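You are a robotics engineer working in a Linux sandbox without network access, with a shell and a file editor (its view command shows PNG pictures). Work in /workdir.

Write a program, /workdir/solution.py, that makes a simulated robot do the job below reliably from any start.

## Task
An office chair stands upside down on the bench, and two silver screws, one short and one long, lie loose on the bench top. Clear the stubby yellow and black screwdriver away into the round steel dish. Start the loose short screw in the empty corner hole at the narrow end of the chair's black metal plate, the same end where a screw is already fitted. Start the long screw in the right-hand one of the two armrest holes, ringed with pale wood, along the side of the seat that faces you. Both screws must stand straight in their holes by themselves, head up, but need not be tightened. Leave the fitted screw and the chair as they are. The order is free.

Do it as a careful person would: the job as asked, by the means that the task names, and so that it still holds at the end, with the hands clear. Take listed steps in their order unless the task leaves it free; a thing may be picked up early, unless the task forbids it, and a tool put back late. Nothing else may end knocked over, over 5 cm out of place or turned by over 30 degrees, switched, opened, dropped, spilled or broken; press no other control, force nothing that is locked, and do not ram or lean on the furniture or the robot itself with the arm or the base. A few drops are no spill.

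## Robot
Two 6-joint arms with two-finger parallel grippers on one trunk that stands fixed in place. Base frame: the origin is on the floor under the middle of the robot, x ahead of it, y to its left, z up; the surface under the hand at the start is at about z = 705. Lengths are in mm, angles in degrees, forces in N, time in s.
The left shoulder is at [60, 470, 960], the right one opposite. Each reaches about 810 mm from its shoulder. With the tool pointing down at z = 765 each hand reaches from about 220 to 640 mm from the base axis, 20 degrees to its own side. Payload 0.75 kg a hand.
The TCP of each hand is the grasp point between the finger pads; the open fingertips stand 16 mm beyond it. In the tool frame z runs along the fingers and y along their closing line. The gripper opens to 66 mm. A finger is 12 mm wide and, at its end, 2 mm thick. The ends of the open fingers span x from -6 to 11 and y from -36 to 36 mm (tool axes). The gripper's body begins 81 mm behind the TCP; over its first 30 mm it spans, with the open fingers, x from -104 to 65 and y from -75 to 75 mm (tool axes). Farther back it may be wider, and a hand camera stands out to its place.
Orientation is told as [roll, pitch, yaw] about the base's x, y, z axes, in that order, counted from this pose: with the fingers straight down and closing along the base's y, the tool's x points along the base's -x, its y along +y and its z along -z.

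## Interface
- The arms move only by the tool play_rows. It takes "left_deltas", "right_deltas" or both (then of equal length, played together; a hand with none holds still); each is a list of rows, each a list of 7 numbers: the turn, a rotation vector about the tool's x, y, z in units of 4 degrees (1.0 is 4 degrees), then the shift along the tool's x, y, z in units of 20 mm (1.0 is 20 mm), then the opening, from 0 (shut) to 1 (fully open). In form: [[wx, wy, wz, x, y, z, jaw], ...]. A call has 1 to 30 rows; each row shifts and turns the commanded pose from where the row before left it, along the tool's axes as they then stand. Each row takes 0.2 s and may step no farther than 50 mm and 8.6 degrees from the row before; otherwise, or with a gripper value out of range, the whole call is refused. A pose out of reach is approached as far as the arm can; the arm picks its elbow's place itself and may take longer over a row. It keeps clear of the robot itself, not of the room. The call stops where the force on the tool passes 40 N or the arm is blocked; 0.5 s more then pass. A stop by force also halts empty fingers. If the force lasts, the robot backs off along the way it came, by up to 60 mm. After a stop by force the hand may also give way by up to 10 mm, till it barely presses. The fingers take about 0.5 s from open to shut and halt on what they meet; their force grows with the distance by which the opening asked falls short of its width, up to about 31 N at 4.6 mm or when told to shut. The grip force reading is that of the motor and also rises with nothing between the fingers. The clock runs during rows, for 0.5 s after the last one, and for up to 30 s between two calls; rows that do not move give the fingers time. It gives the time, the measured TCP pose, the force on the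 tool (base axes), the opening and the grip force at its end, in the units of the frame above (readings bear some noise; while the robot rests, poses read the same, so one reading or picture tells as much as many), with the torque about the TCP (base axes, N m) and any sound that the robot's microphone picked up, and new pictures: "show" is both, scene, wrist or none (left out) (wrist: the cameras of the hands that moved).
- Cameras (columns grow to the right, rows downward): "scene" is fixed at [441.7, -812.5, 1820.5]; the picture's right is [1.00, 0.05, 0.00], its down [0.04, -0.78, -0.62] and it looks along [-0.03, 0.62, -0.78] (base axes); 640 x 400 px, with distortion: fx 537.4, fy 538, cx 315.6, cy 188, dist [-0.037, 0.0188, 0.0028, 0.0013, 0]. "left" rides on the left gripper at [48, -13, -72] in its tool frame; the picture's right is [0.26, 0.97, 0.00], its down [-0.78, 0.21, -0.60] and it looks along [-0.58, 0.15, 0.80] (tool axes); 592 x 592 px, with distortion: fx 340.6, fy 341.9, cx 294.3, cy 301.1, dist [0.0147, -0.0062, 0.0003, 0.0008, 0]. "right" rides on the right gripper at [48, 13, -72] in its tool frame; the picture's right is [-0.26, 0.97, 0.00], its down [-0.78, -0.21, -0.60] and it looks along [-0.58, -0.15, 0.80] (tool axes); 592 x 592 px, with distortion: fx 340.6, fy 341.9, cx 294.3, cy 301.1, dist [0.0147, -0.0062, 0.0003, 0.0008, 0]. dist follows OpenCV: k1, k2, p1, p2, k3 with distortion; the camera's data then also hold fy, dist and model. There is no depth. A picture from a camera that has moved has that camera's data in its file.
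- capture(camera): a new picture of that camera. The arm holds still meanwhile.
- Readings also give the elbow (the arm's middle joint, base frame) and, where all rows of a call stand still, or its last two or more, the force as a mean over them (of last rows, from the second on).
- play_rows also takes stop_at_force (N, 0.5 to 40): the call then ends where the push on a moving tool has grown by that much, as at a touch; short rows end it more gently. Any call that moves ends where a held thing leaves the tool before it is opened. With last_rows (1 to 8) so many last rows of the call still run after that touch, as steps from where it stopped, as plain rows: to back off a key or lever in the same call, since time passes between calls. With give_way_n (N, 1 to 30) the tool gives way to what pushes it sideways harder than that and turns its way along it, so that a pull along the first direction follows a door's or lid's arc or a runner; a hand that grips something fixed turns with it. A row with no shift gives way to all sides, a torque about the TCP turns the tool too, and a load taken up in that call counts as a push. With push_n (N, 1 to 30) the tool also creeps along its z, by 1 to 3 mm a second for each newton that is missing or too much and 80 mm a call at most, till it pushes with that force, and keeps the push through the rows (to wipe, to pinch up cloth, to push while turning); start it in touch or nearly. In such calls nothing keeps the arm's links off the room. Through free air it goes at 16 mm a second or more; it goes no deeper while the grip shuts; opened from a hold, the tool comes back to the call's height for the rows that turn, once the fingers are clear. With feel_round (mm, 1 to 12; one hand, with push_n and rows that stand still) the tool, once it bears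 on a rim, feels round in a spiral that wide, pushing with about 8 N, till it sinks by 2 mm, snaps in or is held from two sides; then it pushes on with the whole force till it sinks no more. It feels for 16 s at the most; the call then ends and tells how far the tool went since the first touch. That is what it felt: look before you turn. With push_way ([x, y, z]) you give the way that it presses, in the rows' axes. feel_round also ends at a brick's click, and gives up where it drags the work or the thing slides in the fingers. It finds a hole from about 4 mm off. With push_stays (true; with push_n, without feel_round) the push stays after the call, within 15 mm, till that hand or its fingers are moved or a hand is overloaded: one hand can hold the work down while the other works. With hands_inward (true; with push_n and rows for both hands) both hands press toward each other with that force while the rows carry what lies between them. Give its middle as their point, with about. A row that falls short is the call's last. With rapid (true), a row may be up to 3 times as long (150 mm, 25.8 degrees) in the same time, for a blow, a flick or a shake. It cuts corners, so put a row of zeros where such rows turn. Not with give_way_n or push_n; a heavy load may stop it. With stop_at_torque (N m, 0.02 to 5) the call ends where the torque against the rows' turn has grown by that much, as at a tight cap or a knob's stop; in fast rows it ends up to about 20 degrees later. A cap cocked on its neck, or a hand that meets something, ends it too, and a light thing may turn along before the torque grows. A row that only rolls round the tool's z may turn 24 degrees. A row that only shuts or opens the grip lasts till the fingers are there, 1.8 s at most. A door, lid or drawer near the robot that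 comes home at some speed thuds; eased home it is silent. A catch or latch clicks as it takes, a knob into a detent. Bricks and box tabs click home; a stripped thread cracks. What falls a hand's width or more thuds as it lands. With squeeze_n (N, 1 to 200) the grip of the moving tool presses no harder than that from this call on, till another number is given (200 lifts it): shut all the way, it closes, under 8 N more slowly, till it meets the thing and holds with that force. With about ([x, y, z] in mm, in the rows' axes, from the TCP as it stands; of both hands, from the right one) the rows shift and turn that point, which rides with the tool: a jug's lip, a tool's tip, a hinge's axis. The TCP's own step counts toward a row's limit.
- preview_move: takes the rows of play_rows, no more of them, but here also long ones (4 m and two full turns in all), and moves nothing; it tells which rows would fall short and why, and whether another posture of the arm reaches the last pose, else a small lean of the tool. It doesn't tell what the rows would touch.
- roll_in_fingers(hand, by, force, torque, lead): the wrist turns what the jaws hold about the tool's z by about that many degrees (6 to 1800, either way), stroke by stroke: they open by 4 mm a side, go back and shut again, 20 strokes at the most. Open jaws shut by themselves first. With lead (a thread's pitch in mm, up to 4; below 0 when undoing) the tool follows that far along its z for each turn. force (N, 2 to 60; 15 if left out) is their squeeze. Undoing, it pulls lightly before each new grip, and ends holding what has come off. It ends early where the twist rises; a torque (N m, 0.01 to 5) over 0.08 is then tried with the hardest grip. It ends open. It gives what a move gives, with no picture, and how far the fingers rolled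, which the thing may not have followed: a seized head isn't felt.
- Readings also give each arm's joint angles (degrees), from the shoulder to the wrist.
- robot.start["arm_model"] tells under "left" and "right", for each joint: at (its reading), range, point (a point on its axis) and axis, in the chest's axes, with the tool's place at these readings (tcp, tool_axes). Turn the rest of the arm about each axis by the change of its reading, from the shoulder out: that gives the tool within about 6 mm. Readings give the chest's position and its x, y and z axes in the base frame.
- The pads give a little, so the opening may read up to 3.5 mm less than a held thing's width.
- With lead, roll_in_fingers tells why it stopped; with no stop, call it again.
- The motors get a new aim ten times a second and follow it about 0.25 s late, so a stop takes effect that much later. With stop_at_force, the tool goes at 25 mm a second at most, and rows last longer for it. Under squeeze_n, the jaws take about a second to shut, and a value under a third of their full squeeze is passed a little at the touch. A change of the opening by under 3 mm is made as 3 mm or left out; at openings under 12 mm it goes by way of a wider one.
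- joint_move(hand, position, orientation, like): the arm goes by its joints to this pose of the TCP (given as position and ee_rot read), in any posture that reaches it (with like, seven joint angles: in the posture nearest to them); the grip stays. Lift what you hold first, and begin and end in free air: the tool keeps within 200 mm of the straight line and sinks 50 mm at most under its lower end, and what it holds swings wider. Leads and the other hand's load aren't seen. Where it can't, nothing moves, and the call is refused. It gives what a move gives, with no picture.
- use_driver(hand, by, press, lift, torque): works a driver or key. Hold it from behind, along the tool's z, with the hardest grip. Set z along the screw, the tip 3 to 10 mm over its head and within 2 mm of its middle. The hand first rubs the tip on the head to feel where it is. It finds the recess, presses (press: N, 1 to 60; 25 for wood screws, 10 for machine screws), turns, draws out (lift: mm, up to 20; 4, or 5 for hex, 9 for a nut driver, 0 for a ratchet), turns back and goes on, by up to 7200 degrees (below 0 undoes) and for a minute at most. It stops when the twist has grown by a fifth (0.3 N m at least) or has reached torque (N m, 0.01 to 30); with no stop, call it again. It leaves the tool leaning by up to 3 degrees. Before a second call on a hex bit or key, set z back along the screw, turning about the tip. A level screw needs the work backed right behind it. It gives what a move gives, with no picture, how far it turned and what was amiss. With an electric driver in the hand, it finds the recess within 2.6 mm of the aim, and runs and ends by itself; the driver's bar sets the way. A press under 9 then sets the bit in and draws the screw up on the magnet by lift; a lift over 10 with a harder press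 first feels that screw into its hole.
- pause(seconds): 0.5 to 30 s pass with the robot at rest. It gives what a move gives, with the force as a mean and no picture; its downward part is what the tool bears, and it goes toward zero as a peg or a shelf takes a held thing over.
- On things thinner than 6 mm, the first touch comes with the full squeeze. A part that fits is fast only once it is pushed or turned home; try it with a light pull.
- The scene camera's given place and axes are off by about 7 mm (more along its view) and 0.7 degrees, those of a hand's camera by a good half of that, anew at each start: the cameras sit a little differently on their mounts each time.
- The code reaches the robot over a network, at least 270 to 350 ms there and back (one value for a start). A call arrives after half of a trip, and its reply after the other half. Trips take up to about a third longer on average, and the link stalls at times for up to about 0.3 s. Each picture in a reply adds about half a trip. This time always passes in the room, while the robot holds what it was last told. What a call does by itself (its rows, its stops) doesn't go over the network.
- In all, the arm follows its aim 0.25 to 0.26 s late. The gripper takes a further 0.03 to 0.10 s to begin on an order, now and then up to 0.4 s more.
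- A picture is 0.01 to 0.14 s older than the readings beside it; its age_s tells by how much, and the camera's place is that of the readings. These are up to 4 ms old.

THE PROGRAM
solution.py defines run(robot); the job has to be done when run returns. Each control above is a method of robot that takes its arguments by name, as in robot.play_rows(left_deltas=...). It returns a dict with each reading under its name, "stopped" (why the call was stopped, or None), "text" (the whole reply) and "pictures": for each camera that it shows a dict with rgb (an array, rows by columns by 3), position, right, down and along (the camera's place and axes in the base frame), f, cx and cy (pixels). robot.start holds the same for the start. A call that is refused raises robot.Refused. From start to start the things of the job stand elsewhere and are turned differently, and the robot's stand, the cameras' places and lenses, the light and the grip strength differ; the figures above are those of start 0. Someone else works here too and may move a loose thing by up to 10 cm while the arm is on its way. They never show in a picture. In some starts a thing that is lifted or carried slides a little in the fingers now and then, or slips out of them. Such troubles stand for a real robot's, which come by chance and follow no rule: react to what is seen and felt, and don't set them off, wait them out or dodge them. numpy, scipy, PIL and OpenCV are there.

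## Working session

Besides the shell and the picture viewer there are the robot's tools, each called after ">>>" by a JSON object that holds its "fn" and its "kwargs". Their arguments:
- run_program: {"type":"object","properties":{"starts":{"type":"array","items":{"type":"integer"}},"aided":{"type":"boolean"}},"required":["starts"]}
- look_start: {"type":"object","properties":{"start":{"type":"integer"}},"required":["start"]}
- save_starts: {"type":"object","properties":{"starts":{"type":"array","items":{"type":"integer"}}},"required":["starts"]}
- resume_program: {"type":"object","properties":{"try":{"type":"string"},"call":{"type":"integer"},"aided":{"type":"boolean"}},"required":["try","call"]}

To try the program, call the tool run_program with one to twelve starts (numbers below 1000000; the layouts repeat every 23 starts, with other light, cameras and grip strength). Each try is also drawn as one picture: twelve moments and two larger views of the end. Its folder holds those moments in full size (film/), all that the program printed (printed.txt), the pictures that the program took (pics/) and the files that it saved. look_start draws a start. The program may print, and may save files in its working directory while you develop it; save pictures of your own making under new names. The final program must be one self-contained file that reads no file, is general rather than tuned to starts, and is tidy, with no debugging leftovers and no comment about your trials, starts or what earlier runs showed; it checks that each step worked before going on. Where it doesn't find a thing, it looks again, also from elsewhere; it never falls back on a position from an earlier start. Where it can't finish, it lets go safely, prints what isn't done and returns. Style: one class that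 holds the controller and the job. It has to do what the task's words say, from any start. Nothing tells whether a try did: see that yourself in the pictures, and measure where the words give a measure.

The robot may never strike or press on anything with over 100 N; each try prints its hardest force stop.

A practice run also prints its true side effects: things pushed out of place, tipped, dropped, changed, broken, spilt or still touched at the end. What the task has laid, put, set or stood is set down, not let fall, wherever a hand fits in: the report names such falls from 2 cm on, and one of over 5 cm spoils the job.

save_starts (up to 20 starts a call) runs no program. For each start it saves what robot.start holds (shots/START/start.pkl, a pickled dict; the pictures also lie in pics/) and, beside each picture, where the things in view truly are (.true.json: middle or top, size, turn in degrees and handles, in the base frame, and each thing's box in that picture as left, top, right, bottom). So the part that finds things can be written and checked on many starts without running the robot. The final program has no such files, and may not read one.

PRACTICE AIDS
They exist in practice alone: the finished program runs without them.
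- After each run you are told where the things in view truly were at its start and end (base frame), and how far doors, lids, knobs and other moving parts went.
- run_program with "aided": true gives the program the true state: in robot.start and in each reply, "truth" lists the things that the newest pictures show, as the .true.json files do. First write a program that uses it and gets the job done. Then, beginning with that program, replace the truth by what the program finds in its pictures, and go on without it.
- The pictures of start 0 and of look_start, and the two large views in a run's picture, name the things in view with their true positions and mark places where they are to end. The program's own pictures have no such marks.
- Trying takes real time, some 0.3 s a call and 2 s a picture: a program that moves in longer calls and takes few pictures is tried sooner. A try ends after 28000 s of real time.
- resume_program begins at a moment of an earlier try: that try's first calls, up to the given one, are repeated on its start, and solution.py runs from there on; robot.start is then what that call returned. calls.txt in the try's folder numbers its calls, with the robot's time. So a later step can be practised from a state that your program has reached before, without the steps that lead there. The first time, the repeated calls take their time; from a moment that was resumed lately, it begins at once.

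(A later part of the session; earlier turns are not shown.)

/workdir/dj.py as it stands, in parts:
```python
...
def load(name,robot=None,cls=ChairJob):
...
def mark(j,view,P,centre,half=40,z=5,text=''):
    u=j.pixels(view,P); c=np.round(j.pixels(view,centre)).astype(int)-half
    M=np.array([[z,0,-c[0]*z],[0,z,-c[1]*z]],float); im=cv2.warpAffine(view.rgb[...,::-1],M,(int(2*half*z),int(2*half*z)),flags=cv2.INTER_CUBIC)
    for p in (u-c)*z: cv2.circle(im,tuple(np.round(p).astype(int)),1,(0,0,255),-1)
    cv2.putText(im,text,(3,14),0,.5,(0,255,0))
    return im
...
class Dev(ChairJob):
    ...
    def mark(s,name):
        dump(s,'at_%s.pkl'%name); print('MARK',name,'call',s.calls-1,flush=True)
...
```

```bash
cd /workdir; cat parts/60_steps.py parts/70_screws.py
```

```text
    # ------------------------------------------------------------------ looking round

    def look_round(self, outlooks):
        """Pictures from both hands, drawn back over the slab."""
        return [self.remember(self.photograph(hand)) for hand in sorted(HANDS, key=self.is_parked)
                for outlook in outlooks if self.travel(hand, self.drawn_back(hand, *outlook))]

    def look_at(self, hands, target, elevation=80., azimuth=None, distance=85.):
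        """A picture of a point from as near the wished side, height and distance as one of the hands can get, or None."""
        azimuths, tilts, rolls, distances = combinations(range(0, 360, 12), range(0, 90, 10), (0, 45, 90, 180, -90, -45),
                                                         (85, 120, 170, 230))
        axes = leaning(azimuths, tilts, rolls)
        places = target - axes[..., 2] * distances[:, None]
        options = []
        for hand in hands:
            sight = target - places - axes @ self.arms[hand].camera_place
            wish = leaning(bearing(sight) if azimuth is None else azimuth, 90 - elevation)[..., 2]
            hidden = np.min([self.chair_distance(target - unit(sight) * back) for back in (30, 60, 100, 150)], axis=0) < 3
            cost = 5 * length(unit(sight) - wish) + np.abs(distances - distance) / 60 + np.abs(rolls) / 360 + 10 * hidden
            options.append(self.choose(hand, places, axes, cost + self.is_parked(hand) / 2, 0))
        for option in sorted(filter(None, options), key=lambda option: option.cost):
            if self.travel(option.hand, option.entry):
                return self.photograph(option.hand)
        return None

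    def survey(self):
        """Draws both hands back, calibrates them on the room, and finds the chair with its legs."""
        for hand in HANDS:
            self.remember(self.view_from(hand, self.robot.start['pictures'][hand]))
            self.line_to(hand, np.r_[140, self.pose(hand)[0][1:]])
        for hand in HANDS:
            self.park(hand)
        for outlooks in OUTLOOKS, MORE_OUTLOOKS:
            self.look_round(outlooks)
            self.calibrate()
            self.chair = self.find_chair()
            if self.chair:
                break
        else:
            raise RuntimeError('the chair was not found')
        for hand in HANDS:
            toward = bearing(self.chair.place - [190, -self.arms[hand].sign * 210, 0]) * self.arms[hand].sign
            if self.travel(hand, self.drawn_back(hand, (190, 210, 1000), toward, 62)):
                self.remember(self.photograph(hand))
        turn, score = self.find_legs()
        if score > .05:
            self.chair.rods = np.vstack([CHAIR_RODS] + [self.leg(turn + 72 * k) for k in range(5)])
        self.last_seen = dict.fromkeys(('dish', 'screwdriver', *SCREW_LENGTHS), (self.chair.place * [.5, .5, 0] + self.bench * UP))
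        for dish in self.find_dish(self.views):
            self.last_seen['dish'] = dish.place
        things = self.find('screwdriver', self.views, self.on_chair(np.array([-100, 0, 0])), 250)
        things += self.find_screws(self.views, np.array([420, 0, self.bench]), 450)
        for thing in sorted(things, key=lambda thing: thing.score):
            self.last_seen[thing.name] = thing.place
        self.bare_bench = self.find_bare_bench(self.last_seen['long screw'])

    def on_chair(self, spot):
        return self.chair.place + spot @ self.chair.axes.T

    def locate(self, name):
        """Finds a loose thing by a close look: where it was last seen, or else where a new look round suggests."""
        near = self.last_seen[name]
        for outlooks in None, OUTLOOKS, MORE_OUTLOOKS:
            guesses = [thing.place for thing in self.find(name, self.look_round(outlooks), near, 320)] if outlooks else [near]
            for guess, elevation in product(guesses[:3], (80, 55)):
                view = self.look_at(HANDS, guess, elevation, distance=200 if name == 'dish' else 85)
                found = self.find(name, [view], guess, 130) if view else []
                if found:
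                    self.last_seen[name] = found[0].place
                    return found[0]
        raise RuntimeError(f'the {name} was not found')

    def locate_hole(self, name):
        """Finds a screw's hole where the lines of sight of three low looks from different sides cross.

        The looks are kept, each with the place that it gives for the hole, to see the screw from there later.
        """
        near = self.on_chair(HOLES[name])
        sights = []
        for elevation, azimuth in product((35, 50), (-55, 0, 55, 30, -30, -80, 80)):
            view = self.look_at(HANDS, near + 10 * UP, elevation, self.chair.heading + azimuth)
            sight = view and self.find_hole(name, view, near, 25)
            if not sight:
                continue
            sight.hand, sight.posture = view.hand, self.joints(view.hand)
            for first, second in zip(*np.triu_indices(len(sights), 1)):
                looks = [sights[first], sights[second], sight]
                place, miss = self.crossing(looks)
                spread = np.linalg.svd(unit([look.way[:2] for look in looks]))[1][1]
                if miss < 4 and spread > .7 and abs(place[2] - near[2]) < LEVEL_DOUBT:
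                    for look in looks:
                        look.place = look.eye + look.way * ((place - look.eye) @ look.way)
                    return Record(place=place, looks=looks, depth=BORE_DEPTH + HOLES[name][2], stood=None)
            sights.append(sight)
        raise RuntimeError(f'the hole for the {name} was not found')

    # ------------------------------------------------------------------ moving what lies on a top

    @staticmethod
    def grasp_axes(direction, pitch, bank, roll):
        """Tool axes that close across a lying thing, leaning along it by the pitch and sideways by the bank."""
        return about_z(direction) @ about_x(bank) @ leaning(0., pitch, roll)

    @staticmethod
    def fingertip_level(places, axes, opening):
        return places[..., 2] + axes[..., 2, :] @ FINGER_END - np.abs(axes[..., 2, :2]) @ [6, opening / 2 + 2]

    def grasp_places(self, middle, axes, level, opening):
        """Where the TCP has to be for the pads to take a thing round this middle, with the fingertips just on the top."""
        places = middle - 4 * axes[..., 2] + (2 * axes[..., 2:, 0] - FINGER_END[0]) * axes[..., 0]
        return places + axes[..., 2] * (np.maximum(level - self.fingertip_level(places, axes, opening), 0) / axes[..., 2, 2])[..., None]

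    def plan_transfer(self, thing, spots, directions, cost):
        """The hand and poses that best take a lying thing and lay it down with its grip at one of the spots."""
        banks = np.linspace(-thing.bank, thing.bank, 7)
        index, end_banks = combinations(range(len(spots)), banks)
        index = index.astype(int)
        plans = []
        for hand, pitch, roll in product(HANDS, (0, -12, 12, -24, 24, -36, 36), (0, 180)):
            axes = self.grasp_axes(thing.heading, pitch, banks, roll)
            places = self.grasp_places(thing.grip, axes, thing.place[2], thing.opening)
            take = self.choose(hand, places, axes, np.abs(banks) / 6 + abs(pitch) / 15)
            if take:
                axes = self.grasp_axes(directions[index], pitch, end_banks, roll)
                places = spots[index] - axes @ ((thing.grip - take.place) @ take.axes)
                leave = self.choose(hand, places, axes, cost[index] + np.abs(end_banks) / 6)
                plans += [(take, leave)] if leave else []
        if not plans:
            raise RuntimeError(f'no hand can move the {thing.name}')
        return min(plans, key=lambda plan: plan[0].cost + plan[1].cost)

    def see_again(self, hand, thing, level):
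        """A lying thing as a picture from just above it shows it on a top at this level; None if it lies otherwise now."""
        view = self.photograph(hand)
        eye = self.camera(hand, view.joints)[0]
        near = eye + (thing.place - eye) * (eye[2] - level) / (eye[2] - thing.place[2])
        if thing.name in SCREW_LENGTHS:
            found = [self.fit_lying_screw(thing.name, [view], near, 6., thing.heading + np.array([-15, 15]))]
        else:
            found = self.find_driver([view], near, 20)
        return next((new for new in found if new.score > .08 and abs(wrap(new.heading - thing.heading)) < 20
                     and length(new.place - near) < 25), None)

    def straddle(self, thing, take):
        """Sets the open fingertips down on both sides of a lying thing; returns the thing as last seen, or None.

        The touch tells the true level of the top. A screw is looked at again from there, and the fingers are set anew if they are off.
        """
        hand, direction = take.hand, thing.heading
        self.line_to(hand, take.place + 40 * UP, take.axes)
        level = thing.place[2]
        for touches in range(5):
            thing = self.see_again(hand, thing, level)
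            if thing is None:
                return None
            axes = about_z(thing.heading - direction) @ take.axes
            place = self.grasp_places(thing.grip, axes, level, thing.opening)
            if touches and (np.abs((place - self.pose(hand)[0]) @ axes) < [2, 5, 3]).all():
                return thing
            if touches:
                self.lift(hand, 8)
            rest = self.come_down(hand, place, axes, 4 if touches else LEVEL_DOUBT)
            if rest is None or rest[2] > place[2] + LEVEL_DOUBT + 3:
                return None
            if thing.name not in SCREW_LENGTHS:
                return thing
            level = self.fingertip_level(*self.pose(hand), thing.opening)
        return None

    def pick_up(self, thing, take):
        """Grips and lifts a lying thing; returns how it is held, or None."""
        hand = take.hand
        if not self.travel(hand, take.entry):
            return None
        self.set_jaws(hand, thing.opening)
        seen = self.straddle(thing, take)
        if seen:
            place, axes = self.pose(hand)
            if abs(self.set_jaws(hand, 0) / thing.width - 1) < .2:
                self.taken_from = Record(hand=hand, place=place, axes=axes, thing=seen,
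                                         entry=self.joints_for(hand, place + RISE * UP, axes))
                self.lift(hand, RISE)
                return self.hold_of(seen, place, axes) if self.still_held() else None
            self.set_jaws(hand, thing.opening)
        self.withdraw(hand)
        return None

    @staticmethod
    def hold_of(thing, place, axes):
        """A thing's grip in the tool's axes, and a screw's tip and axis, once the pads have centred it."""
        hold = Record(name=thing.name, grip=(thing.grip - place) @ axes * [1, 0, 1], measured=False)
        if thing.name in SCREW_LENGTHS:
            hold.axis = unit(thing.axis @ axes * [1, 0, 1])
            hold.tip = hold.grip - hold.axis * (SCREW_LENGTHS[thing.name] - HEAD_HEIGHT / 2)
        return hold

    def still_held(self):
        """Whether the fingers still have what they took; if not, it is to be looked for under the hand."""
        hand, thing = self.taken_from.hand, self.taken_from.thing
        self.play(hand, [self.still_row(hand)] * 2)
        if self.width(hand) > .25 * thing.width:
            return True
        place = self.pose(hand)[0]
        self.last_seen[thing.name] = np.r_[place[:2], self.level_under(place)]
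        self.withdraw(hand)
        return False

    def carry(self, goal):
        """Takes the held thing to the posture above a pose; tells whether it got there, and lays it back if it can't."""
        for _ in range(3):
            arrived = self.travel(goal.hand, goal.entry)
            if not self.still_held():
                return False
            if arrived:
                return True
        self.put_back()
        return False

    def lay_down(self, leave, thing):
        """Lowers the held thing till it lies, and lets go of it."""
        self.come_down(leave.hand, leave.place, leave.axes, LEVEL_DOUBT, leeway=2.)
        place, axes = self.pose(leave.hand)
        self.last_seen[thing.name] = np.r_[place[:2], self.level_under(place)]
        self.set_jaws(leave.hand, thing.width + 14)
        self.withdraw(leave.hand)

    def put_back(self):
        """Lays what is held where it was taken from or, if the way there is barred, on what is under the hand."""
        leave = self.taken_from
        if not self.travel(leave.hand, leave.entry):
            place, axes = self.pose(leave.hand)
            leave = Record(hand=leave.hand, place=np.r_[place[:2], self.level_under(place) + 16], axes=axes, thing=leave.thing)
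        self.lay_down(leave, leave.thing)

    def withdraw(self, hand):
        """Lifts the empty hand clear and opens it."""
        self.taken_from = None
        place = self.pose(hand)[0]
        self.lift(hand, max(self.level_under(place, 20) + RISE + 20 - place[2], 0))
        self.set_jaws(hand, FULL_OPENING)

    def clear_driver(self):
        """Lays the stubby screwdriver in the middle of the dish, and sees that it lies there."""
        self.obstacles.pop('dish', None)
        for _ in range(8):
            dish, driver = self.locate('dish'), self.locate('screwdriver')
            if length((driver.place + BELLY * heading(driver.heading) - dish.place)[:2]) < DISH_RADIUS / 2:
                return
            directions = np.arange(0., 360, 15)
            spots = dish.place + (DISH_FLOOR + HANDLE_RADIUS) * UP - .8 * BELLY * heading(directions)
            take, leave = self.plan_transfer(driver, spots, directions, np.zeros(len(spots)))
            if self.pick_up(driver, take) and self.carry(leave):
                found = self.find_dish([self.photograph(leave.hand)])
                if found and length(found[0].place - dish.place) < 15:
                    leave.place = leave.place + found[0].place - dish.place
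                    self.lay_down(leave, driver)
                else:
                    self.put_back()
        raise RuntimeError('it would not stay in the dish')

    # ------------------------------------------------------------------ starting the screws

    @staticmethod
    def upright(axes, hold):
        """The nearest tool axes with which the held screw stands head up."""
        return rotation(np.degrees(np.cross(axes @ hold.axis, UP))) @ axes

    def slanted_grasps(self, screw, grips, directions):
        """The poses that take a screw by its head with the shank standing out ahead of the fingers, in the camera's sight."""
        axes = self.grasp_axes(directions, SLANT, 0., 180.)
        return self.grasp_places(grips, axes, grips[..., 2] - (screw.grip - screw.place)[2], screw.opening), axes

    def plan_insertions(self, name):
        """For each hand that can set a screw in its hole, the best pose, with the hold that a slanted grasp gives.

        If a leg of the chair is in the way of both, the berth that the legs are given is narrowed.
        """
        hole, screw = self.holes[name], self.lying_screw(name, np.zeros(3), 0.)
        hold = self.hold_of(screw, *self.slanted_grasps(screw, screw.grip, 0.))
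        azimuths = np.arange(-120., 121, 2)
        axes = self.upright(leaning(azimuths, 85 - SLANT), hold)
        places = hole.place - hole.depth * UP - axes @ hold.tip
        for self.chair.berth in LEG_BERTH, LEG_BERTH / 2, 0.:
            plans = [self.choose(hand, places, axes, np.abs(azimuths - bearing(hole.place - arm.shoulder)) / 30, 60.)
                     for hand, arm in self.arms.items()]
            plans = sorted(filter(None, plans), key=lambda plan: plan.cost)
            if plans:
                return [plan for plan in plans if plan.cost < plans[0].cost + 3]
        raise RuntimeError('no hand reaches its hole')

    def lay_handy(self, screw, plans):
        """Lays a screw on bare bench or cloth, turned so that a hand which reaches its hole can take it at a slant.

        If no hand gets it to such a place, it is laid where one of those hands can at least take it over.
        """
        spots = np.vstack([self.random.permutation(self.bare_bench)[:400], self.on_chair(HANDY_SPOTS)])
        for name, place in self.last_seen.items():
            spots = spots[length(spots - place) > {'dish': DISH_RADIUS + 45, screw.name: 0}.get(name, 65)]
        index, directions = combinations(range(len(spots)), range(0, 360, 15))
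        floors = spots[index.astype(int)]
        grips = floors + (screw.grip - screw.place)[2] * UP
        slanted = [self.slanted_grasps(screw, grips, directions + turn) for turn in (-10, 10)]
        straight = self.grasp_axes(directions, 0., 0., 0.)
        cost = np.min([plan.cost + np.minimum(np.max([self.rate(plan.hand, *grasps, RISE) for grasps in slanted], axis=0),
                                              self.rate(plan.hand, floors + 16 * UP, straight, RISE) + 12) for plan in plans], axis=0)
        good = np.isfinite(cost)
        take, leave = self.plan_transfer(screw, grips[good], directions[good], (cost + length(grips - screw.grip) / 200)[good])
        if self.pick_up(screw, take) and self.carry(leave):
            self.lay_down(leave, screw)

    def take_screw(self, name):
        """Takes a lying screw at a slant, if need be after laying it handier; returns the plan for that hand and the hold."""
        plans = self.plan_insertions(name)
        for _ in range(3):
            self.obstacles['dish'] = self.locate('dish').place + (DISH_FLOOR + 2 * HANDLE_RADIUS) * UP, DISH_RADIUS
            screw = self.locate(name)
            for plan in plans:
                take = self.choose(plan.hand, *self.slanted_grasps(screw, screw.grip[None], np.array([screw.heading])), np.zeros(1))
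                if take and take.cost < 4:
                    return plan, self.pick_up(screw, take)
            self.lay_handy(screw, plans)
        return None, None

    def hover(self, plan, hold, spot):
        """Brings the screw down upright till its tip is at a spot; returns a picture from there, or None if it isn't seen.

        The pictures on the way tell how it sits in the fingers. At first its angle is known from how it was taken,
        but not how far it stands out; later its head stays where it is, but each touch may swing it.
        """
        hand, reach, tips = plan.hand, SCREW_LENGTHS[hold.name] - HEAD_HEIGHT / 2, []
        for rise in 18, 9, 0, 14, 5, 0:
            axes = self.upright(plan.axes, hold)
            self.line_to(hand, spot + rise * UP - axes @ hold.tip, axes, step=10)
            view = self.photograph(hand)
            place, axes = self.pose(hand)
            fit = self.fit_upright_screw(hold.name, view, place + axes @ hold.tip, axes @ hold.axis)
            tip, clarity = self.find_tip(view, fit.tip, fit.axis)
            if fit.score > .08 and clarity > .3:
                tips.append((tip - place) @ axes)
            if rise == 0 and len(tips) > 2:
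                break
        if len(tips) < 2:
            return None
        tip, eye = np.median(tips, axis=0), (self.camera(hand, view.joints)[0] - place) @ axes
        if not hold.measured:
            hold.grip = (tip + hold.axis * reach) * [1, 0, 1]
        sight = unit(tip - eye)
        nearest = eye + sight * ((hold.grip - eye) @ sight)
        hold.tip = nearest + sight * np.sqrt(max(reach ** 2 - length(nearest - hold.grip) ** 2, 0))
        hold.axis, hold.measured = unit(hold.grip - hold.tip), True
        return view

    def set_in(self, plan, hold):
        """Brings the held screw's tip into its hole and down to the bottom; tells whether it is there.

        The tip first touches down short of the hole, which tells how far along the line of sight the hole is. Then it
        is set lightly on that place, and on places round it, till it sinks.
        """
        hand, hole = plan.hand, self.holes[hold.name]
        ways = about_z(bearing(plan.axes[:, 2]))
        first_axis, aims = hold.axis, list(AIMS)
        for _ in range(len(AIMS) + 6):
            view = aims and self.hover(plan, hold, hole.place + ways @ ([2, 0, 8] if aims[0] else [-5, 0, 14]))
            if not (self.still_held() and view and hold.axis @ first_axis > np.cos(np.radians(MOST_SWING))):
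                return False
            sight = self.find_hole(hold.name, view, hole.place, 10)
            if not sight or (self.pose(hand)[1] @ hold.axis)[2] < np.cos(np.radians(REST_LEAN)):
                continue
            if aims[0]:
                hole.place = sight.place
                mouth = hole.place + ways @ [*aims.pop(0), -HOLES[hold.name][2]]
                tip = self.sink(hand, mouth, 2, hold.tip, .3, FINE_STEP)
                if tip is not None and tip[2] < mouth[2] - 1.7 and length((tip - mouth)[:2]) < 3:
                    return self.seat(hand, hold, mouth)
            else:
                tip = self.come_down(hand, sight.place + ways @ [-7, 0, 0], self.upright(plan.axes, hold), 6, hold.tip, 3., FINE_STEP)
                if tip is not None and abs(tip[2] - sight.place[2]) < 7:
                    hole.place = sight.place + sight.way * (tip[2] - sight.place[2]) / sight.way[2]
                    aims.pop(0)
            self.nudge(hand, 6 * UP, hold.tip)
        return False

    def seat(self, hand, hold, mouth):
        """Lowers a screw that has entered its hole to the bottom; tells whether it got there.

        A loose screw hardly balances on its tip, so it is drawn a little toward the robot, to rest on the hole's wall.
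        """
        walls = self.chair.heading + BORE_TURN
        corner = heading(walls + 45 + 90 * ((bearing(self.arms[hand].shoulder - mouth) - walls) // 90))
        bottom = mouth - BORE_DEPTH * UP + corner * SCREW_LENGTHS[hold.name] * np.radians(REST_LEAN)
        under_head = hold.grip - length(hold.grip - hold.tip) * UP @ self.pose(hand)[1]
        tip = self.sink(hand, bottom, .7, under_head, .5, FINE_STEP)
        return tip is not None and tip[2] < bottom[2] + 2

    def let_go(self, name):
        """Opens the fingers on a screw that stands in its hole, and draws them back from it."""
        hand, hole = self.taken_from.hand, self.holes[name]
        place, axes = self.pose(hand)
        hole.stood = Record(place=place, axes=axes, taken_from=self.taken_from)
        self.set_jaws(hand, 20)
        self.set_jaws(hand, 36)
        self.line_to(hand, place - 20 * axes[:, 2] + 20 * UP, step=8)
        self.withdraw(hand)
        self.last_seen[name] = hole.place
        self.obstacles[name] = hole.place + (SCREW_LENGTHS[name] - hole.depth) * UP, 2 * HEAD_RADIUS

    def inspect(self, name):
        """The axis of the screw that stands in this hole, as the looks that found the hole show it; None if none stands there."""
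        hole, axis = self.holes[name], UP
        looks = sorted(hole.looks, key=lambda look: self.is_parked(look.hand))
        views = [(self.photograph(look.hand), look.place) for look in looks if self.travel(look.hand, look.posture)]
        for _ in range(2):
            fits = [self.fit_upright_screw(name, view, mouth - hole.depth * axis, axis, hole.depth) for view, mouth in views]
            fits = [fit for fit in fits if fit.score > .08]
            if len(fits) < 2:
                return None
            leans = np.tan(np.radians([fit.lean for fit in fits]))
            axis = unit(axis + np.linalg.lstsq(np.array([fit.across for fit in fits]), leans, rcond=.1)[0])
        return axis if np.median([np.hypot(fit.aside, fit.raised) for fit in fits]) < 3 else None

    def insert(self, name):
        """Fetches a lying screw and leaves it in its hole, or else lays it back."""
        plan, hold = self.take_screw(name)
        if hold and self.carry(plan):
            if self.set_in(plan, hold):
                self.let_go(name)
            elif self.taken_from:
                self.lift(plan.hand, RISE)
                self.put_back()

    def take_out(self, name, axis):
        """Takes a leaning screw by its head out of its hole, and lays it back where it had lain."""
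        pose, hand = self.holes[name].stood, self.holes[name].stood.taken_from.hand
        if not self.travel(hand, self.joints_for(hand, pose.place + RISE * UP, pose.axes)):
            return
        self.set_jaws(hand, 36)
        lean = axis * [1, 1, 0] * (SCREW_LENGTHS[name] - HEAD_HEIGHT / 2)
        if self.come_down(hand, pose.place + lean + UP, pose.axes, 0, step=FINE_STEP) is None:
            self.withdraw(hand)
            return
        self.set_jaws(hand, 0)
        self.taken_from = pose.taken_from
        self.nudge(hand, 10 * UP, np.zeros(3))
        self.lift(hand, RISE - 10)
        if self.still_held():
            self.put_back()

    def start_screw(self, name):
        """Stands a screw in its hole, and sees that it stands straight there by itself."""
        if name not in self.holes:
            self.holes[name] = self.locate_hole(name)
        for _ in range(12):
            axis = self.holes[name].stood and self.inspect(name)
            if axis is not None and length(axis[:2]) < np.sin(np.radians(MOST_LEAN)):
                return
            self.obstacles.pop(name, None)
            if axis is None:
                self.insert(name)
            else:
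                self.take_out(name, axis)
        raise RuntimeError('it would not stand straight in its hole')

    # ------------------------------------------------------------------ the job

    def attempt(self, step, *arguments):
        """Runs a step; if it fails, lays down what the hand holds and returns the reason."""
        try:
            step(*arguments)
        except (RuntimeError, self.robot.Refused) as reason:
            if self.taken_from and step != self.put_back:
                self.attempt(self.put_back)
            return reason
        return None

    def work(self):
        """Does each part of the job, goes over them all again to see that they still hold, and parks the hands."""
        failure = self.attempt(self.survey)
        if failure:
            print(f'Nothing is done: {failure}.')
            return
        parts = {'The screwdriver is not in the dish': (self.clear_driver,)}
        parts.update({f'The {name} is not started': (self.start_screw, name) for name in SCREW_LENGTHS})
        for _ in range(2):
            failures = {undone: self.attempt(*part) for undone, part in parts.items()}
        for hand in HANDS:
            self.attempt(self.park, hand)
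        print('\n'.join(f'{undone}: {failure}.' for undone, failure in failures.items() if failure) or 'The job is done.')


def run(robot):
    ChairJob(robot).work()
```

```bash
cd /workdir; cat dj.py; cat full.py; cat sm.sh si.sh lg.sh mk.sh ed.py; ls runs | tail -12; ls runs/055_start28 | head -30; ls runs/055_start28/pics | wc -l
```

```text
import sys,pickle,time,os
from job import *
import job
np.set_printoptions(suppress=True,linewidth=200,precision=2)
class Fake:
    def __init__(s,start): s.start=start
def dump(j,name='state.pkl'):
    d={k:v for k,v in j.__dict__.items() if k not in ('robot','sift') and not callable(v)}
    pickle.dump(d,open(name,'wb'))
def load(name,robot=None,cls=ChairJob):
    j=cls.__new__(cls); j.__dict__.update(pickle.load(open(name,'rb'))); j.sift=cv2.SIFT_create(1200, contrastThreshold=.015); j.robot=robot
    if not isinstance(getattr(j,'obstacles',None),dict): j.obstacles={}
    for h in getattr(j,'holes',{}).values():
        if not hasattr(h,'stood'): h.stood=None
    if getattr(j,'bare_bench',None) is None and hasattr(j,'last_seen'):
        vs=j.views; j.views=vs[:16]; j.bare_bench=j.find_bare_bench(j.last_seen['long screw']); j.views=vs
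    if robot is not None:
        j.take_readings(robot.start)
        for a in j.arms.values(): a.command=a.joints+[0,-.9,0,0,0,0]
    return j
def draw(j,view,tip,axis,parts,half=40,z=5,centre=None):
    sight=unit(tip+12*axis-j.camera(view.hand,view.joints)[0]); ac=unit(np.cross(axis,sight)); bk=np.cross(ac,axis)*np.sign(axis@sight)
    al,r,an=parts.reshape(-1,3).T[...,None]; P=tip+al*axis+r*(np.cos(np.radians(an))*ac+np.sin(np.radians(an))*bk)
    return mark(j,view,P,tip+14*axis if centre is None else centre,half,z)
def mark(j,view,P,centre,half=40,z=5,text=''):
    u=j.pixels(view,P); c=np.round(j.pixels(view,centre)).astype(int)-half
    M=np.array([[z,0,-c[0]*z],[0,z,-c[1]*z]],float); im=cv2.warpAffine(view.rgb[...,::-1],M,(int(2*half*z),int(2*half*z)),flags=cv2.INTER_CUBIC)
    for p in (u-c)*z: cv2.circle(im,tuple(np.round(p).astype(int)),1,(0,0,255),-1)
    cv2.putText(im,text,(3,14),0,.5,(0,255,0))
    return im
def view_of(j,path,width=66):
    import json
    d=json.load(open(path[:-4]+'.json')); hand='left' if 'left' in os.path.basename(path) else 'right'; arm=j.arms[hand]
    R=rotation(rotation_vector(np.c_[d['right'],d['down'],d['along']]))@arm.camera_axes.T; p=np.array(d['position'])-R@arm.camera_place
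    d['rgb']=cv2.imread(path)[...,::-1].copy(); v=j.view_from(hand,d); v.joints=j.joints_for(hand,p,R); v.width=width
    return v
import contextlib,traceback,functools
def short(x):
    if isinstance(x,Record):
        if hasattr(x,'rgb'): return '<view %s %s>'%(x.hand,getattr(x,'n',''))
        return '{'+' '.join('%s=%s'%(k,short(v)) for k,v in x.__dict__.items() if k not in ('axes','thing','hold','bank','opening','width','eye','across','rods'))+'}'
    if isinstance(x,(list,tuple)): return '['+', '.join(short(v) for v in x[:4])+(',..' if len(x)>4 else '')+']'
    if isinstance(x,np.ndarray): return np.array2string(x,precision=2 if np.abs(x).max(initial=0)<2 else 1,separator=',').replace(' ','') if x.ndim==1 and x.size<8 else '<arr>'
    if isinstance(x,(float,np.floating)): return '%.2f'%x
    return str(x)
TRACE='survey find locate locate_hole plan_transfer pick_up carry lay_down put_back clear_driver plan_insertions lay_handy take_screw hover aim_at creep sink find_tip set_in leave_standing straddle see_again inspect start_screw come_down find_hole fit_upright_screw set_jaws calibrate find_dish take_out insert seat'.split()
class Dev(ChairJob):
    depth=0
    def __init__(s,robot):
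        s.all=[]; s.calls=0; s.steps=[]; super().__init__(robot)
    def take_readings(s,reply):
        super().take_readings(reply); s.calls+=1
        if reply.get('stopped'): print('  '*s.depth+'!!STOP',reply['stopped'],flush=True)
    def view_from(s,hand,picture):
        v=super().view_from(hand,picture); v.n=len(s.all); v.errors=s.arms[hand].errors; v.truth=s.reply.get('truth'); s.all.append(v); return v
    def travel(s,hand,goal):
        r=super().travel(hand,goal)
        if not r: print('  '*s.depth+'!!travel failed',hand,short(goal),short(s.joints(hand)),flush=True)
        return r
    point=np.zeros(3)
    def nudge(s,hand,offset,point=np.zeros(3),*a):
        s.point=point; s.busy=True; r=super().nudge(hand,offset,point,*a); s.busy=False; s.steps.append((s.calls-1,hand,offset,s.pose(hand),s.where(hand,point),s.arms[hand].command-s.arms[hand].joints)); return r
    def play(s,hand,rows,**o):
        r=super().play(hand,rows,**o)
        if len(rows)==1 and not o: s.steps.append((s.calls-1,hand,None,s.pose(hand),s.where(hand,s.point),None))
        return r
    def mark(s,name):
        dump(s,'at_%s.pkl'%name); print('MARK',name,'call',s.calls-1,flush=True)
def traced(name):
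    f=getattr(ChairJob,name)
    def g(s,*a,**k):
        d=s.depth; s.depth+=1; t=time.time(); big=name in('locate','locate_hole','pick_up','set_in','inspect','lay_handy','clear_driver','start_screw','take_out')
        if big: print('  '*d+'>%s %s @%d'%(name,short(a[0]) if a and isinstance(a[0],str) else '',s.calls-1),flush=True)
        try: r=f(s,*a,**k)
        finally: s.depth=d
        args={'find':a[:2],'find_hole':a[1:2],'fit_upright_screw':a[1:2],'come_down':a[1:2],'sink':a[1:2],'aim_at':a[2:3],'steer_over':a[1:2],'set_jaws':a[1:2]}.get(name,())
        print('  '*d+'%s%s = %s @%d %.0fs'%(name,short(args) if args else '',short(r),s.calls-1,time.time()-t),flush=True); return r
    return g
for n in TRACE:
    if hasattr(ChairJob,n): setattr(Dev,n,traced(n))
def dev_run(robot,body,state=None):
    t=time.time()
    with contextlib.redirect_stdout(open('log.txt','w')):
        j=load(state,robot,Dev) if state else Dev(robot)
        if state: j.calls-=1; j.depth=0
        try: body(j)
        except Exception: traceback.print_exc(file=sys.stdout)
        sys.stdout.flush()
    print('%.0f s'%(time.time()-t)); dump(j)

def truth(j,names=('short screw','long screw')):
    for v in j.all[::-1][:1]:
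        print('TRUTH',[(t['name'],t['centre'],t.get('tilt')) for t in (v.truth or []) if t['name'] in names and abs(t['centre'][2]-779)>1.5],flush=True)
_insp=Dev.inspect
def insp(s,name):
    r=_insp(s,name); truth(s,(name,)); return r
Dev.inspect=insp
_rel=Dev.let_go
def rel(s,name):
    s.photograph(s.taken_from.hand); truth(s,(name,)); s.mark('c%d'%(s.calls-1)); return _rel(s,name)
Dev.let_go=rel
_att=Dev.attempt
def att(s,step,*a):
    r=_att(s,step,*a); print('ATTEMPT',a,r); s.mark('c%d'%(s.calls-1)); return r
Dev.attempt=att

_si=Dev.set_in
def si(s,plan,hold):
    s.cur=(plan,hold); s.mark('c%d'%(s.calls-1)); return _si(s,plan,hold)
Dev.set_in=si
_hov=Dev.hover
def hov(s,plan,hold,spot):
    r=_hov(s,plan,hold,spot); v=s.all[-1]; p,R=s.pose(plan.hand)
    t=[t for t in v.truth or [] if t['name']==hold.name and t['centre'][2]>795]
    print('  '*s.depth+'HOLD',short(hold.tip),short(hold.axis),*[('true tilt %d c %s'%(t['tilt'],short((t['centre']-p)@R))) for t in t]); return r
Dev.hover=hov
import sys; sys.path.insert(0,'/workdir')
from dj import *
def run(robot): dev_run(robot,lambda j: j.work())
grep -E "^ *(>take_out|seat =|>set_in|set_in =|inspect =|TRUTH|ATTEMPT|!!|locate_hole =|pick_up =|>lay_handy|put_back|The |Trace|[A-Za-z]*Error)" $1/log.txt | sed "s/looks=.*depth/ /; s/name=[a-z]* screw //; s/'[a-z]* screw', //; s/tips=.*//; s/grip=[^ ]*//" | tr -s ' ' | cut -c1-${2:-90} | tr '\n' '|' | sed 's/| *>/\n>/g; s/|ATTEMPT/\nATTEMPT/g; s/| *pick_up/\npick_up/g'; echo
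grep -E "^ *(>take_out|>set_in|set_in =|inspect =|TRUTH|ATTEMPT|!!|locate_hole =|pick_up =|>lay_handy|put_back|The |Trace|[A-Za-z]*Error|HOLD|sink|seat|MARK|find_hole)" $1/log.txt | sed "s/looks=.*depth/ /; s/name=[a-z]* screw //; s/'[a-z]* screw', //; s/ c \[.*//; s/find_hole.*place=/hole /" | tr -s ' ' | cut -c1-${2:-120}
grep -v "set_jaws\|hover =\|fit_upright.*NEVER\|find_tipXX\|dish\|take_screw =" $1/log.txt | sed 's/fit_upright_screw/fus/; s/tip=[^ ]* axis=[^ ]* //; s/name=[a-z]* screw //; s/entry=[^}]*//g; s/<view \([lr]\)[a-z]* /<\1/g' | tr -s ' ' | cut -c1-${2:-170}
cat /workdir/parts/*.py > /workdir/job.py
def sub(p,old,new,n=1):
    s=open(p).read(); assert old in s,(p,old); open(p,'w').write(s.replace(old,new,n))
def cut(p,first,last,new):
    s=open(p).read(); a=s.index(first); b=s.index(last,a) if last else len(s); open(p,'w').write(s[:a]+new+s[b:])
H,K,M,P,C,F,S,T=['parts/%s.py'%n for n in ('00_head','10_kin','20_motion','30_plan','40_cam','50_find','60_steps','70_screws')]
047_start3
048_start3
049_start3
050_start3
051_start9
052_start1
053_start1
054_start1
055_start25
055_start26
055_start28
055_start32
at_c104.pkl
at_c1447.pkl
at_c1936.pkl
at_c2188.pkl
at_c2410.pkl
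at_c2606.pkl
at_c273.pkl
at_c2810.pkl
at_c2949.pkl
at_c3078.pkl
at_c3083.pkl
at_c3236.pkl
at_c3373.pkl
at_c3386.pkl
at_c3398.pkl
at_c3399.pkl
at_c37.pkl
at_c405.pkl
at_c509.pkl
at_c592.pkl
at_c605.pkl
at_c706.pkl
at_c798.pkl
at_c924.pkl
calls.txt
film
film.png
log.txt
pics
printed.txt
1168
```

```bash
cd /workdir; sh si.sh runs/055_start28 110 | sed -n 1,140p
```

```text
ATTEMPT () None
MARK c37 call 37
 sink[[382.9,-172.6,811.6]] = [382.9,-172.5,813.2] @67 20s
 pick_up = {name=screwdriver grip=[2.8,0.,14.5] measured=False} @70 34s
 sink[[243.4,-28.6,737.6]] = [242.6,-29.7,736.6] @97 29s
ATTEMPT () None
MARK c104 call 104
 hole [584.6,-197.7,788.] score=0.88} @108 0s
 hole [585.4,-196.3,788.] score=0.75} @113 0s
 hole [587.4,-193.7,788.] score=0.77} @115 0s
 locate_hole = {place=[584.,-194.,789.8] =8.00 stood=None} @115 34s
 >lay_handy @120
 sink[[445.6,65.1,722.6]] = [445.7,64.9,723.2] @147 18s
 pick_up = {grip=[4.9,-0.,10.2] measured=False axis=[0.93,-0.,-0.36] tip=[-17.5,0.,18.9]} @151 39s
 sink[[418.8,85.4,722.6]] = [419.6,87.1,723.] @173 27s
 >lay_handy @181
 sink[[416.7,85.1,721.]] = [416.8,85.2,721.5] @205 18s
 pick_up = {grip=[3.3,0.,9.4] measured=False axis=[-0.99,0.,-0.14] tip=[27.,0.,12.9]} @209 36s
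 sink[[311.8,51.,721.]] = [312.6,50.6,720.7] @230 23s
 sink[[315.3,48.8,719.7]] = [315.6,49.3,721.] @267 21s
 pick_up = {grip=[1.5,-0.,10.9] measured=False axis=[-0.72,0.,-0.69] tip=[18.8,-0.,27.6]} @271 46s
MARK c273 call 273
 >set_in @273
 HOLD [20.2,-2.2,28.1] [-0.72,0.09,-0.69] true tilt 5
 hole [582.4,-194.6,789.8] score=0.67} @280 0s
 HOLD [20.4,-3.3,27.7] [-0.73,0.14,-0.67] true tilt 3
 hole [582.2,-194.,789.8] score=0.71} @287 0s
 sink[[577.7,-188.6,789.8]] = [578.9,-189.3,790.1] @317 48s
 HOLD [20.4,-3.3,27.7] [-0.73,0.14,-0.67] true tilt 1
 hole [582.3,-194.1,790.1] score=0.69} @325 0s
 sink[[582.3,-194.1,787.1]] = [583.6,-193.2,786.8] @355 50s
 HOLD [20.6,-3.3,27.5] [-0.74,0.14,-0.66] true tilt 1
 hole [582.3,-194.1,790.1] score=0.70} @363 0s
 sink[[581.8,-193.6,787.1]] = [581.8,-194.5,784.8] @396 42s
 sink[[580.3,-193.2,782.1]] = [581.2,-194.2,781.5] @404 18s
 seat = True @404 18s
 set_in = True @404 220s
TRUTH [([579.0, -185.0, 793.0], 2)]
MARK c405 call 405
 inspect = [-0.05,-0.12,0.99] @418 22s
TRUTH [([581.0, -187.0, 793.0], 13)]
 >take_out short screw @418
 sink[[574.8,-192.9,816.5]] = [575.4,-192.6,816.4] @434 11s
 sink[[315.6,49.3,721.1]] = [315.9,50.,723.3] @459 31s
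 put_back = None @462 47s
 inspect = None @470 25s
TRUTH [([297.0, 73.0, 710.0], 81)]
 sink[[313.8,52.9,719.7]] = [313.3,54.3,720.9] @503 19s
 pick_up = {grip=[0.7,-0.,10.3] measured=False axis=[-0.73,0.,-0.69] tip=[18.1,-0.,26.8]} @507 45s
MARK c509 call 509
 >set_in @509
 HOLD [19.3,-2.9,26.9] [-0.73,0.12,-0.67] true tilt 7
 hole [582.1,-194.3,790.1] score=0.71} @516 0s
 HOLD [19.2,-2.9,27.1] [-0.72,0.12,-0.68] true tilt 1
 hole [582.1,-193.9,790.1] score=0.63} @523 0s
 sink[[577.6,-188.6,790.1]] = [577.7,-190.4,790.9] @543 37s
 HOLD [19.2,-3.,27.1] [-0.72,0.12,-0.68] true tilt 1
 hole [581.4,-193.1,790.9] score=0.64} @551 0s
 sink[[581.4,-193.1,787.9]] = [581.4,-194.1,785.7] @580 51s
 sink[[579.8,-192.6,782.9]] = [581.1,-193.1,782.4] @591 27s
 seat = True @591 27s
 set_in = True @591 159s
TRUTH [([580.0, -184.0, 793.0], 1)]
MARK c592 call 592
 inspect = [-0.01,-0.02,1.] @605 25s
TRUTH [([580.0, -184.0, 793.0], 1)]
ATTEMPT ('short screw',) None
MARK c605 call 605
 hole [388.7,-200.5,785.] score=0.92} @607 0s
 hole [387.5,-200.5,785.] score=0.92} @609 0s
 hole [389.3,-199.1,785.] score=0.84} @612 0s
 locate_hole = {place=[388.1,-199.8,785.5] =5.00 stood=None} @612 26s
 >lay_handy @617
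 sink[[370.4,42.1,721.]] = [370.4,42.8,720.8] @640 17s
 pick_up = {grip=[3.,-0.,9.6] measured=False axis=[0.99,-0.,-0.12] tip=[-28.8,0.,13.2]} @644 48s
 sink[[339.1,81.4,721.]] = [338.8,82.9,721.2] @665 30s
 sink[[341.7,74.1,719.7]] = [342.6,75.1,721.6] @700 25s
 pick_up = {grip=[1.4,-0.,10.8] measured=False axis=[-0.75,0.,-0.66] tip=[25.5,-0.,31.9]} @704 55s
MARK c706 call 706
 >set_in @706
 HOLD [27.,-3.,32.3] [-0.75,0.09,-0.65] true tilt 5
 hole [395.5,-206.,785.5] score=0.44} @719 0s
 HOLD [26.9,-3.,32.4] [-0.75,0.09,-0.66] true tilt 2
 hole [395.3,-205.8,785.5] score=0.35} @726 0s
 sink[[388.7,-208.2,785.5]] = [387.8,-209.3,786.8] @755 52s
 HOLD [26.7,-3.,32.7] [-0.74,0.09,-0.66] true tilt 1
 hole [386.6,-199.4,786.8] score=0.37} @769 0s
 sink[[386.6,-199.4,786.8]] = [386.4,-200.8,784.8] @779 19s
 sink[[386.1,-201.4,781.8]] = [387.7,-200.5,781.4] @797 44s
 seat = True @797 44s
 set_in = True @797 194s
TRUTH [([385.0, -195.0, 797.0], 3)]
MARK c798 call 798
 inspect = [0.19,-0.02,0.98] @810 24s
TRUTH [([389.0, -195.0, 796.0], 14)]
 >take_out long screw @810
 sink[[388.7,-204.2,824.3]] = [388.4,-204.7,823.5] @832 20s
 sink[[342.6,75.1,721.6]] = [341.5,75.8,721.7] @860 40s
 put_back = None @863 60s
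 inspect = None @870 27s
TRUTH [([325.0, 103.0, 710.0], 84)]
 sink[[338.8,78.5,719.7]] = [338.8,79.6,721.2] @901 22s
 sink[[339.8,77.4,721.1]] = [338.9,78.5,721.4] @918 15s
 pick_up = {grip=[0.5,0.,10.3] measured=False axis=[-0.75,-0.,-0.66] tip=[24.5,0.,31.4]} @922 72s
MARK c924 call 924
 >set_in @924
 HOLD [26.2,-0.7,32.7] [-0.75,0.02,-0.66] true tilt 1
 hole [393.4,-206.4,786.8] score=0.40} @937 0s
 sink[[386.9,-208.8,786.8]] = [388.,-209.3,786.5] @960 50s
 HOLD [27.4,-0.6,31.3] [-0.79,0.02,-0.62] true tilt 3
 hole [395.3,-200.2,786.5] score=0.36} @974 0s
 sink[[395.3,-200.2,786.5]] = [394.7,-199.,786.6] @1014 80s
 HOLD [27.5,-0.7,31.1] [-0.79,0.02,-0.61] true tilt 0
 find_hole[<view right 128>] = None @1028 0s
 HOLD [27.4,-0.8,31.3] [-0.79,0.02,-0.61] true tilt 1
 hole [402.1,-207.4,786.5] score=0.32} @1041 0s
 sink[[401.4,-207.6,786.5]] = [401.9,-207.8,786.8] @1078 67s
 HOLD [27.6,-0.8,31.] [-0.8,0.02,-0.61] true tilt 1
 hole [402.1,-206.8,786.5] score=0.37} @1092 0s
 sink[[402.7,-206.5,786.5]] = [404.8,-204.6,786.7] @1120 55s
 HOLD [27.6,-0.9,31.] [-0.8,0.03,-0.61] true tilt 1
 hole [392.7,-205.8,786.5] score=0.38} @1134 0s
 sink[[386.1,-208.2,786.5]] = [387.1,-208.9,786.4] @1154 37s
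 HOLD [27.9,-0.9,30.6] [-0.8,0.03,-0.59] true tilt 2
 hole [395.2,-200.7,786.4] score=0.34} @1168 0s
 sink[[395.2,-200.7,786.4]] = [396.4,-200.3,786.4] @1198 56s
 HOLD [27.9,-0.9,30.5] [-0.81,0.03,-0.59] true tilt 1
 hole [403.,-206.9,786.4] score=0.31} @1206 0s
 sink[[402.8,-206.4,786.4]] = [403.6,-205.7,787.2] @1230 43s
 HOLD [28.7,-0.6,29.5] [-0.83,0.02,-0.56] true tilt 2
 hole [402.6,-206.7,786.4] score=0.53} @1238 0s
 sink[[402.8,-207.3,786.4]] = [403.2,-206.3,787.3] @1259 36s
 HOLD [29.,-0.5,29.1] [-0.84,0.02,-0.55] true tilt 3
 hole [402.4,-206.9,786.4] score=0.52} @1267 0s
 sink[[401.2,-207.4,786.4]] = [401.2,-208.1,787.2] @1285 32s
 HOLD [28.9,-0.5,29.2] [-0.84,0.02,-0.55] true tilt 5
 hole [402.4,-206.7,786.4] score=0.47} @1293 0s
 sink[[403.6,-206.3,786.4]] = [404.6,-206.1,787.1] @1317 42s
 HOLD [28.9,-0.3,29.1] [-0.84,0.01,-0.55] true tilt 4
 hole [402.4,-206.9,786.4] score=0.47} @1325 0s
```

```bash
cd /workdir; cat > t50.py <<'E'
from dj import *
import sys
run=sys.argv[1]; st=sys.argv[2]; ids=eval(sys.argv[3])
j=load(run+'/'+st)
print(len(j.all))
ims=[]
hole=j.holes['long screw']
P=np.mean([l.place for l in hole.looks],0)
for i in ids:
    v=j.all[i]
    ims.append(mark(j,v,P[None],P,half=50,z=4,text=str(i)))
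rows=[np.hstack(ims[k:k+4]) for k in range(0,len(ims),4)]
cv2.imwrite('v.png',np.vstack(rows))
E
grep -n "find_hole" runs/055_start28/log.txt | sed 's/way=[^ ]*//' | cut -c1-120 | sed -n 10,22p; ls -la runs/055_start28/*.pkl | head -30
```

```text
246:      find_hole[<view right 68>] = { place=[581.4,-193.1,790.9] score=0.64} @551 0s
271:    find_hole[<view left 73>] = { place=[388.7,-200.5,785.] score=0.92} @607 0s
272:    find_hole[<view left 74>] = { place=[387.5,-200.5,785.] score=0.92} @609 0s
273:    find_hole[<view right 75>] = { place=[389.3,-199.1,785.] score=0.84} @612 0s
335:      find_hole[<view right 89>] = { place=[395.5,-206.,785.5] score=0.44} @719 0s
344:      find_hole[<view right 92>] = { place=[395.3,-205.8,785.5] score=0.35} @726 0s
361:      find_hole[<view right 98>] = { place=[386.6,-199.4,786.8] score=0.37} @769 0s
437:      find_hole[<view right 116>] = { place=[393.4,-206.4,786.8] score=0.40} @937 0s
454:      find_hole[<view right 122>] = { place=[395.3,-200.2,786.5] score=0.36} @974 0s
470:      find_hole[<view right 128>] = None @1028 0s
485:      find_hole[<view right 134>] = { place=[402.1,-207.4,786.5] score=0.32} @1041 0s
501:      find_hole[<view right 140>] = { place=[402.1,-206.8,786.5] score=0.37} @1092 0s
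517:      find_hole[<view right 146>] = { place=[392.7,-205.8,786.5] score=0.38} @1134 0s
-rw-r--r-- 1 agent agent   62911686 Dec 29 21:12 runs/055_start28/at_c104.pkl
-rw-r--r-- 1 agent agent  446329270 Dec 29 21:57 runs/055_start28/at_c1447.pkl
-rw-r--r-- 1 agent agent  618360117 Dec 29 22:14 runs/055_start28/at_c1936.pkl
-rw-r--r-- 1 agent agent  758384714 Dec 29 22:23 runs/055_start28/at_c2188.pkl
-rw-r--r-- 1 agent agent  910681994 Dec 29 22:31 runs/055_start28/at_c2410.pkl
-rw-r--r-- 1 agent agent 1067884186 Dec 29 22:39 runs/055_start28/at_c2606.pkl
-rw-r--r-- 1 agent agent   99783746 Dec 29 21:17 runs/055_start28/at_c273.pkl
-rw-r--r-- 1 agent agent 1217721943 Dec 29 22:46 runs/055_start28/at_c2810.pkl
-rw-r--r-- 1 agent agent 1257051949 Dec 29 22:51 runs/055_start28/at_c2949.pkl
-rw-r--r-- 1 agent agent 1355063458 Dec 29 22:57 runs/055_start28/at_c3078.pkl
-rw-r--r-- 1 agent agent 1359974025 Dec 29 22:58 runs/055_start28/at_c3083.pkl
-rw-r--r-- 1 agent agent 1394383484 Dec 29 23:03 runs/055_start28/at_c3236.pkl
-rw-r--r-- 1 agent agent 1433711727 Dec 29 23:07 runs/055_start28/at_c3373.pkl
-rw-r--r-- 1 agent agent 1441079647 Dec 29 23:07 runs/055_start28/at_c3386.pkl
-rw-r--r-- 1 agent agent 1453359669 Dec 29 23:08 runs/055_start28/at_c3398.pkl
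-rw-r--r-- 1 agent agent 1453360839 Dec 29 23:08 runs/055_start28/at_c3399.pkl
-rw-r--r-- 1 agent agent   48164360 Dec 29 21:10 runs/055_start28/at_c37.pkl
-rw-r--r-- 1 agent agent  131743258 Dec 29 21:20 runs/055_start28/at_c405.pkl
-rw-r--r-- 1 agent agent  156320319 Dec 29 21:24 runs/055_start28/at_c509.pkl
-rw-r--r-- 1 agent agent  180898399 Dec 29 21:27 runs/055_start28/at_c592.pkl
-rw-r--r-- 1 agent agent  188266319 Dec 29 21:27 runs/055_start28/at_c605.pkl
-rw-r--r-- 1 agent agent  215300321 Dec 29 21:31 runs/055_start28/at_c706.pkl
-rw-r--r-- 1 agent agent  254614633 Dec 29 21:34 runs/055_start28/at_c798.pkl
-rw-r--r-- 1 agent agent  281653865 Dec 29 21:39 runs/055_start28/at_c924.pkl
-rw-r--r-- 1 agent agent 1453360839 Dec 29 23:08 runs/055_start28/state.pkl
```

```bash
cd /workdir; df -h . | tail -1; du -sh runs; free -g | head -2; python3 t50.py runs/055_start28 at_c1447.pkl "[73,74,75,89,92,98,116,122,128,134,140,146]"
```

```text
/dev/vda        252G   68G   14G  84% /
66G	runs
               total        used        free      shared  buff/cache   available
Mem:               3           0           2           0           1           3
178
```

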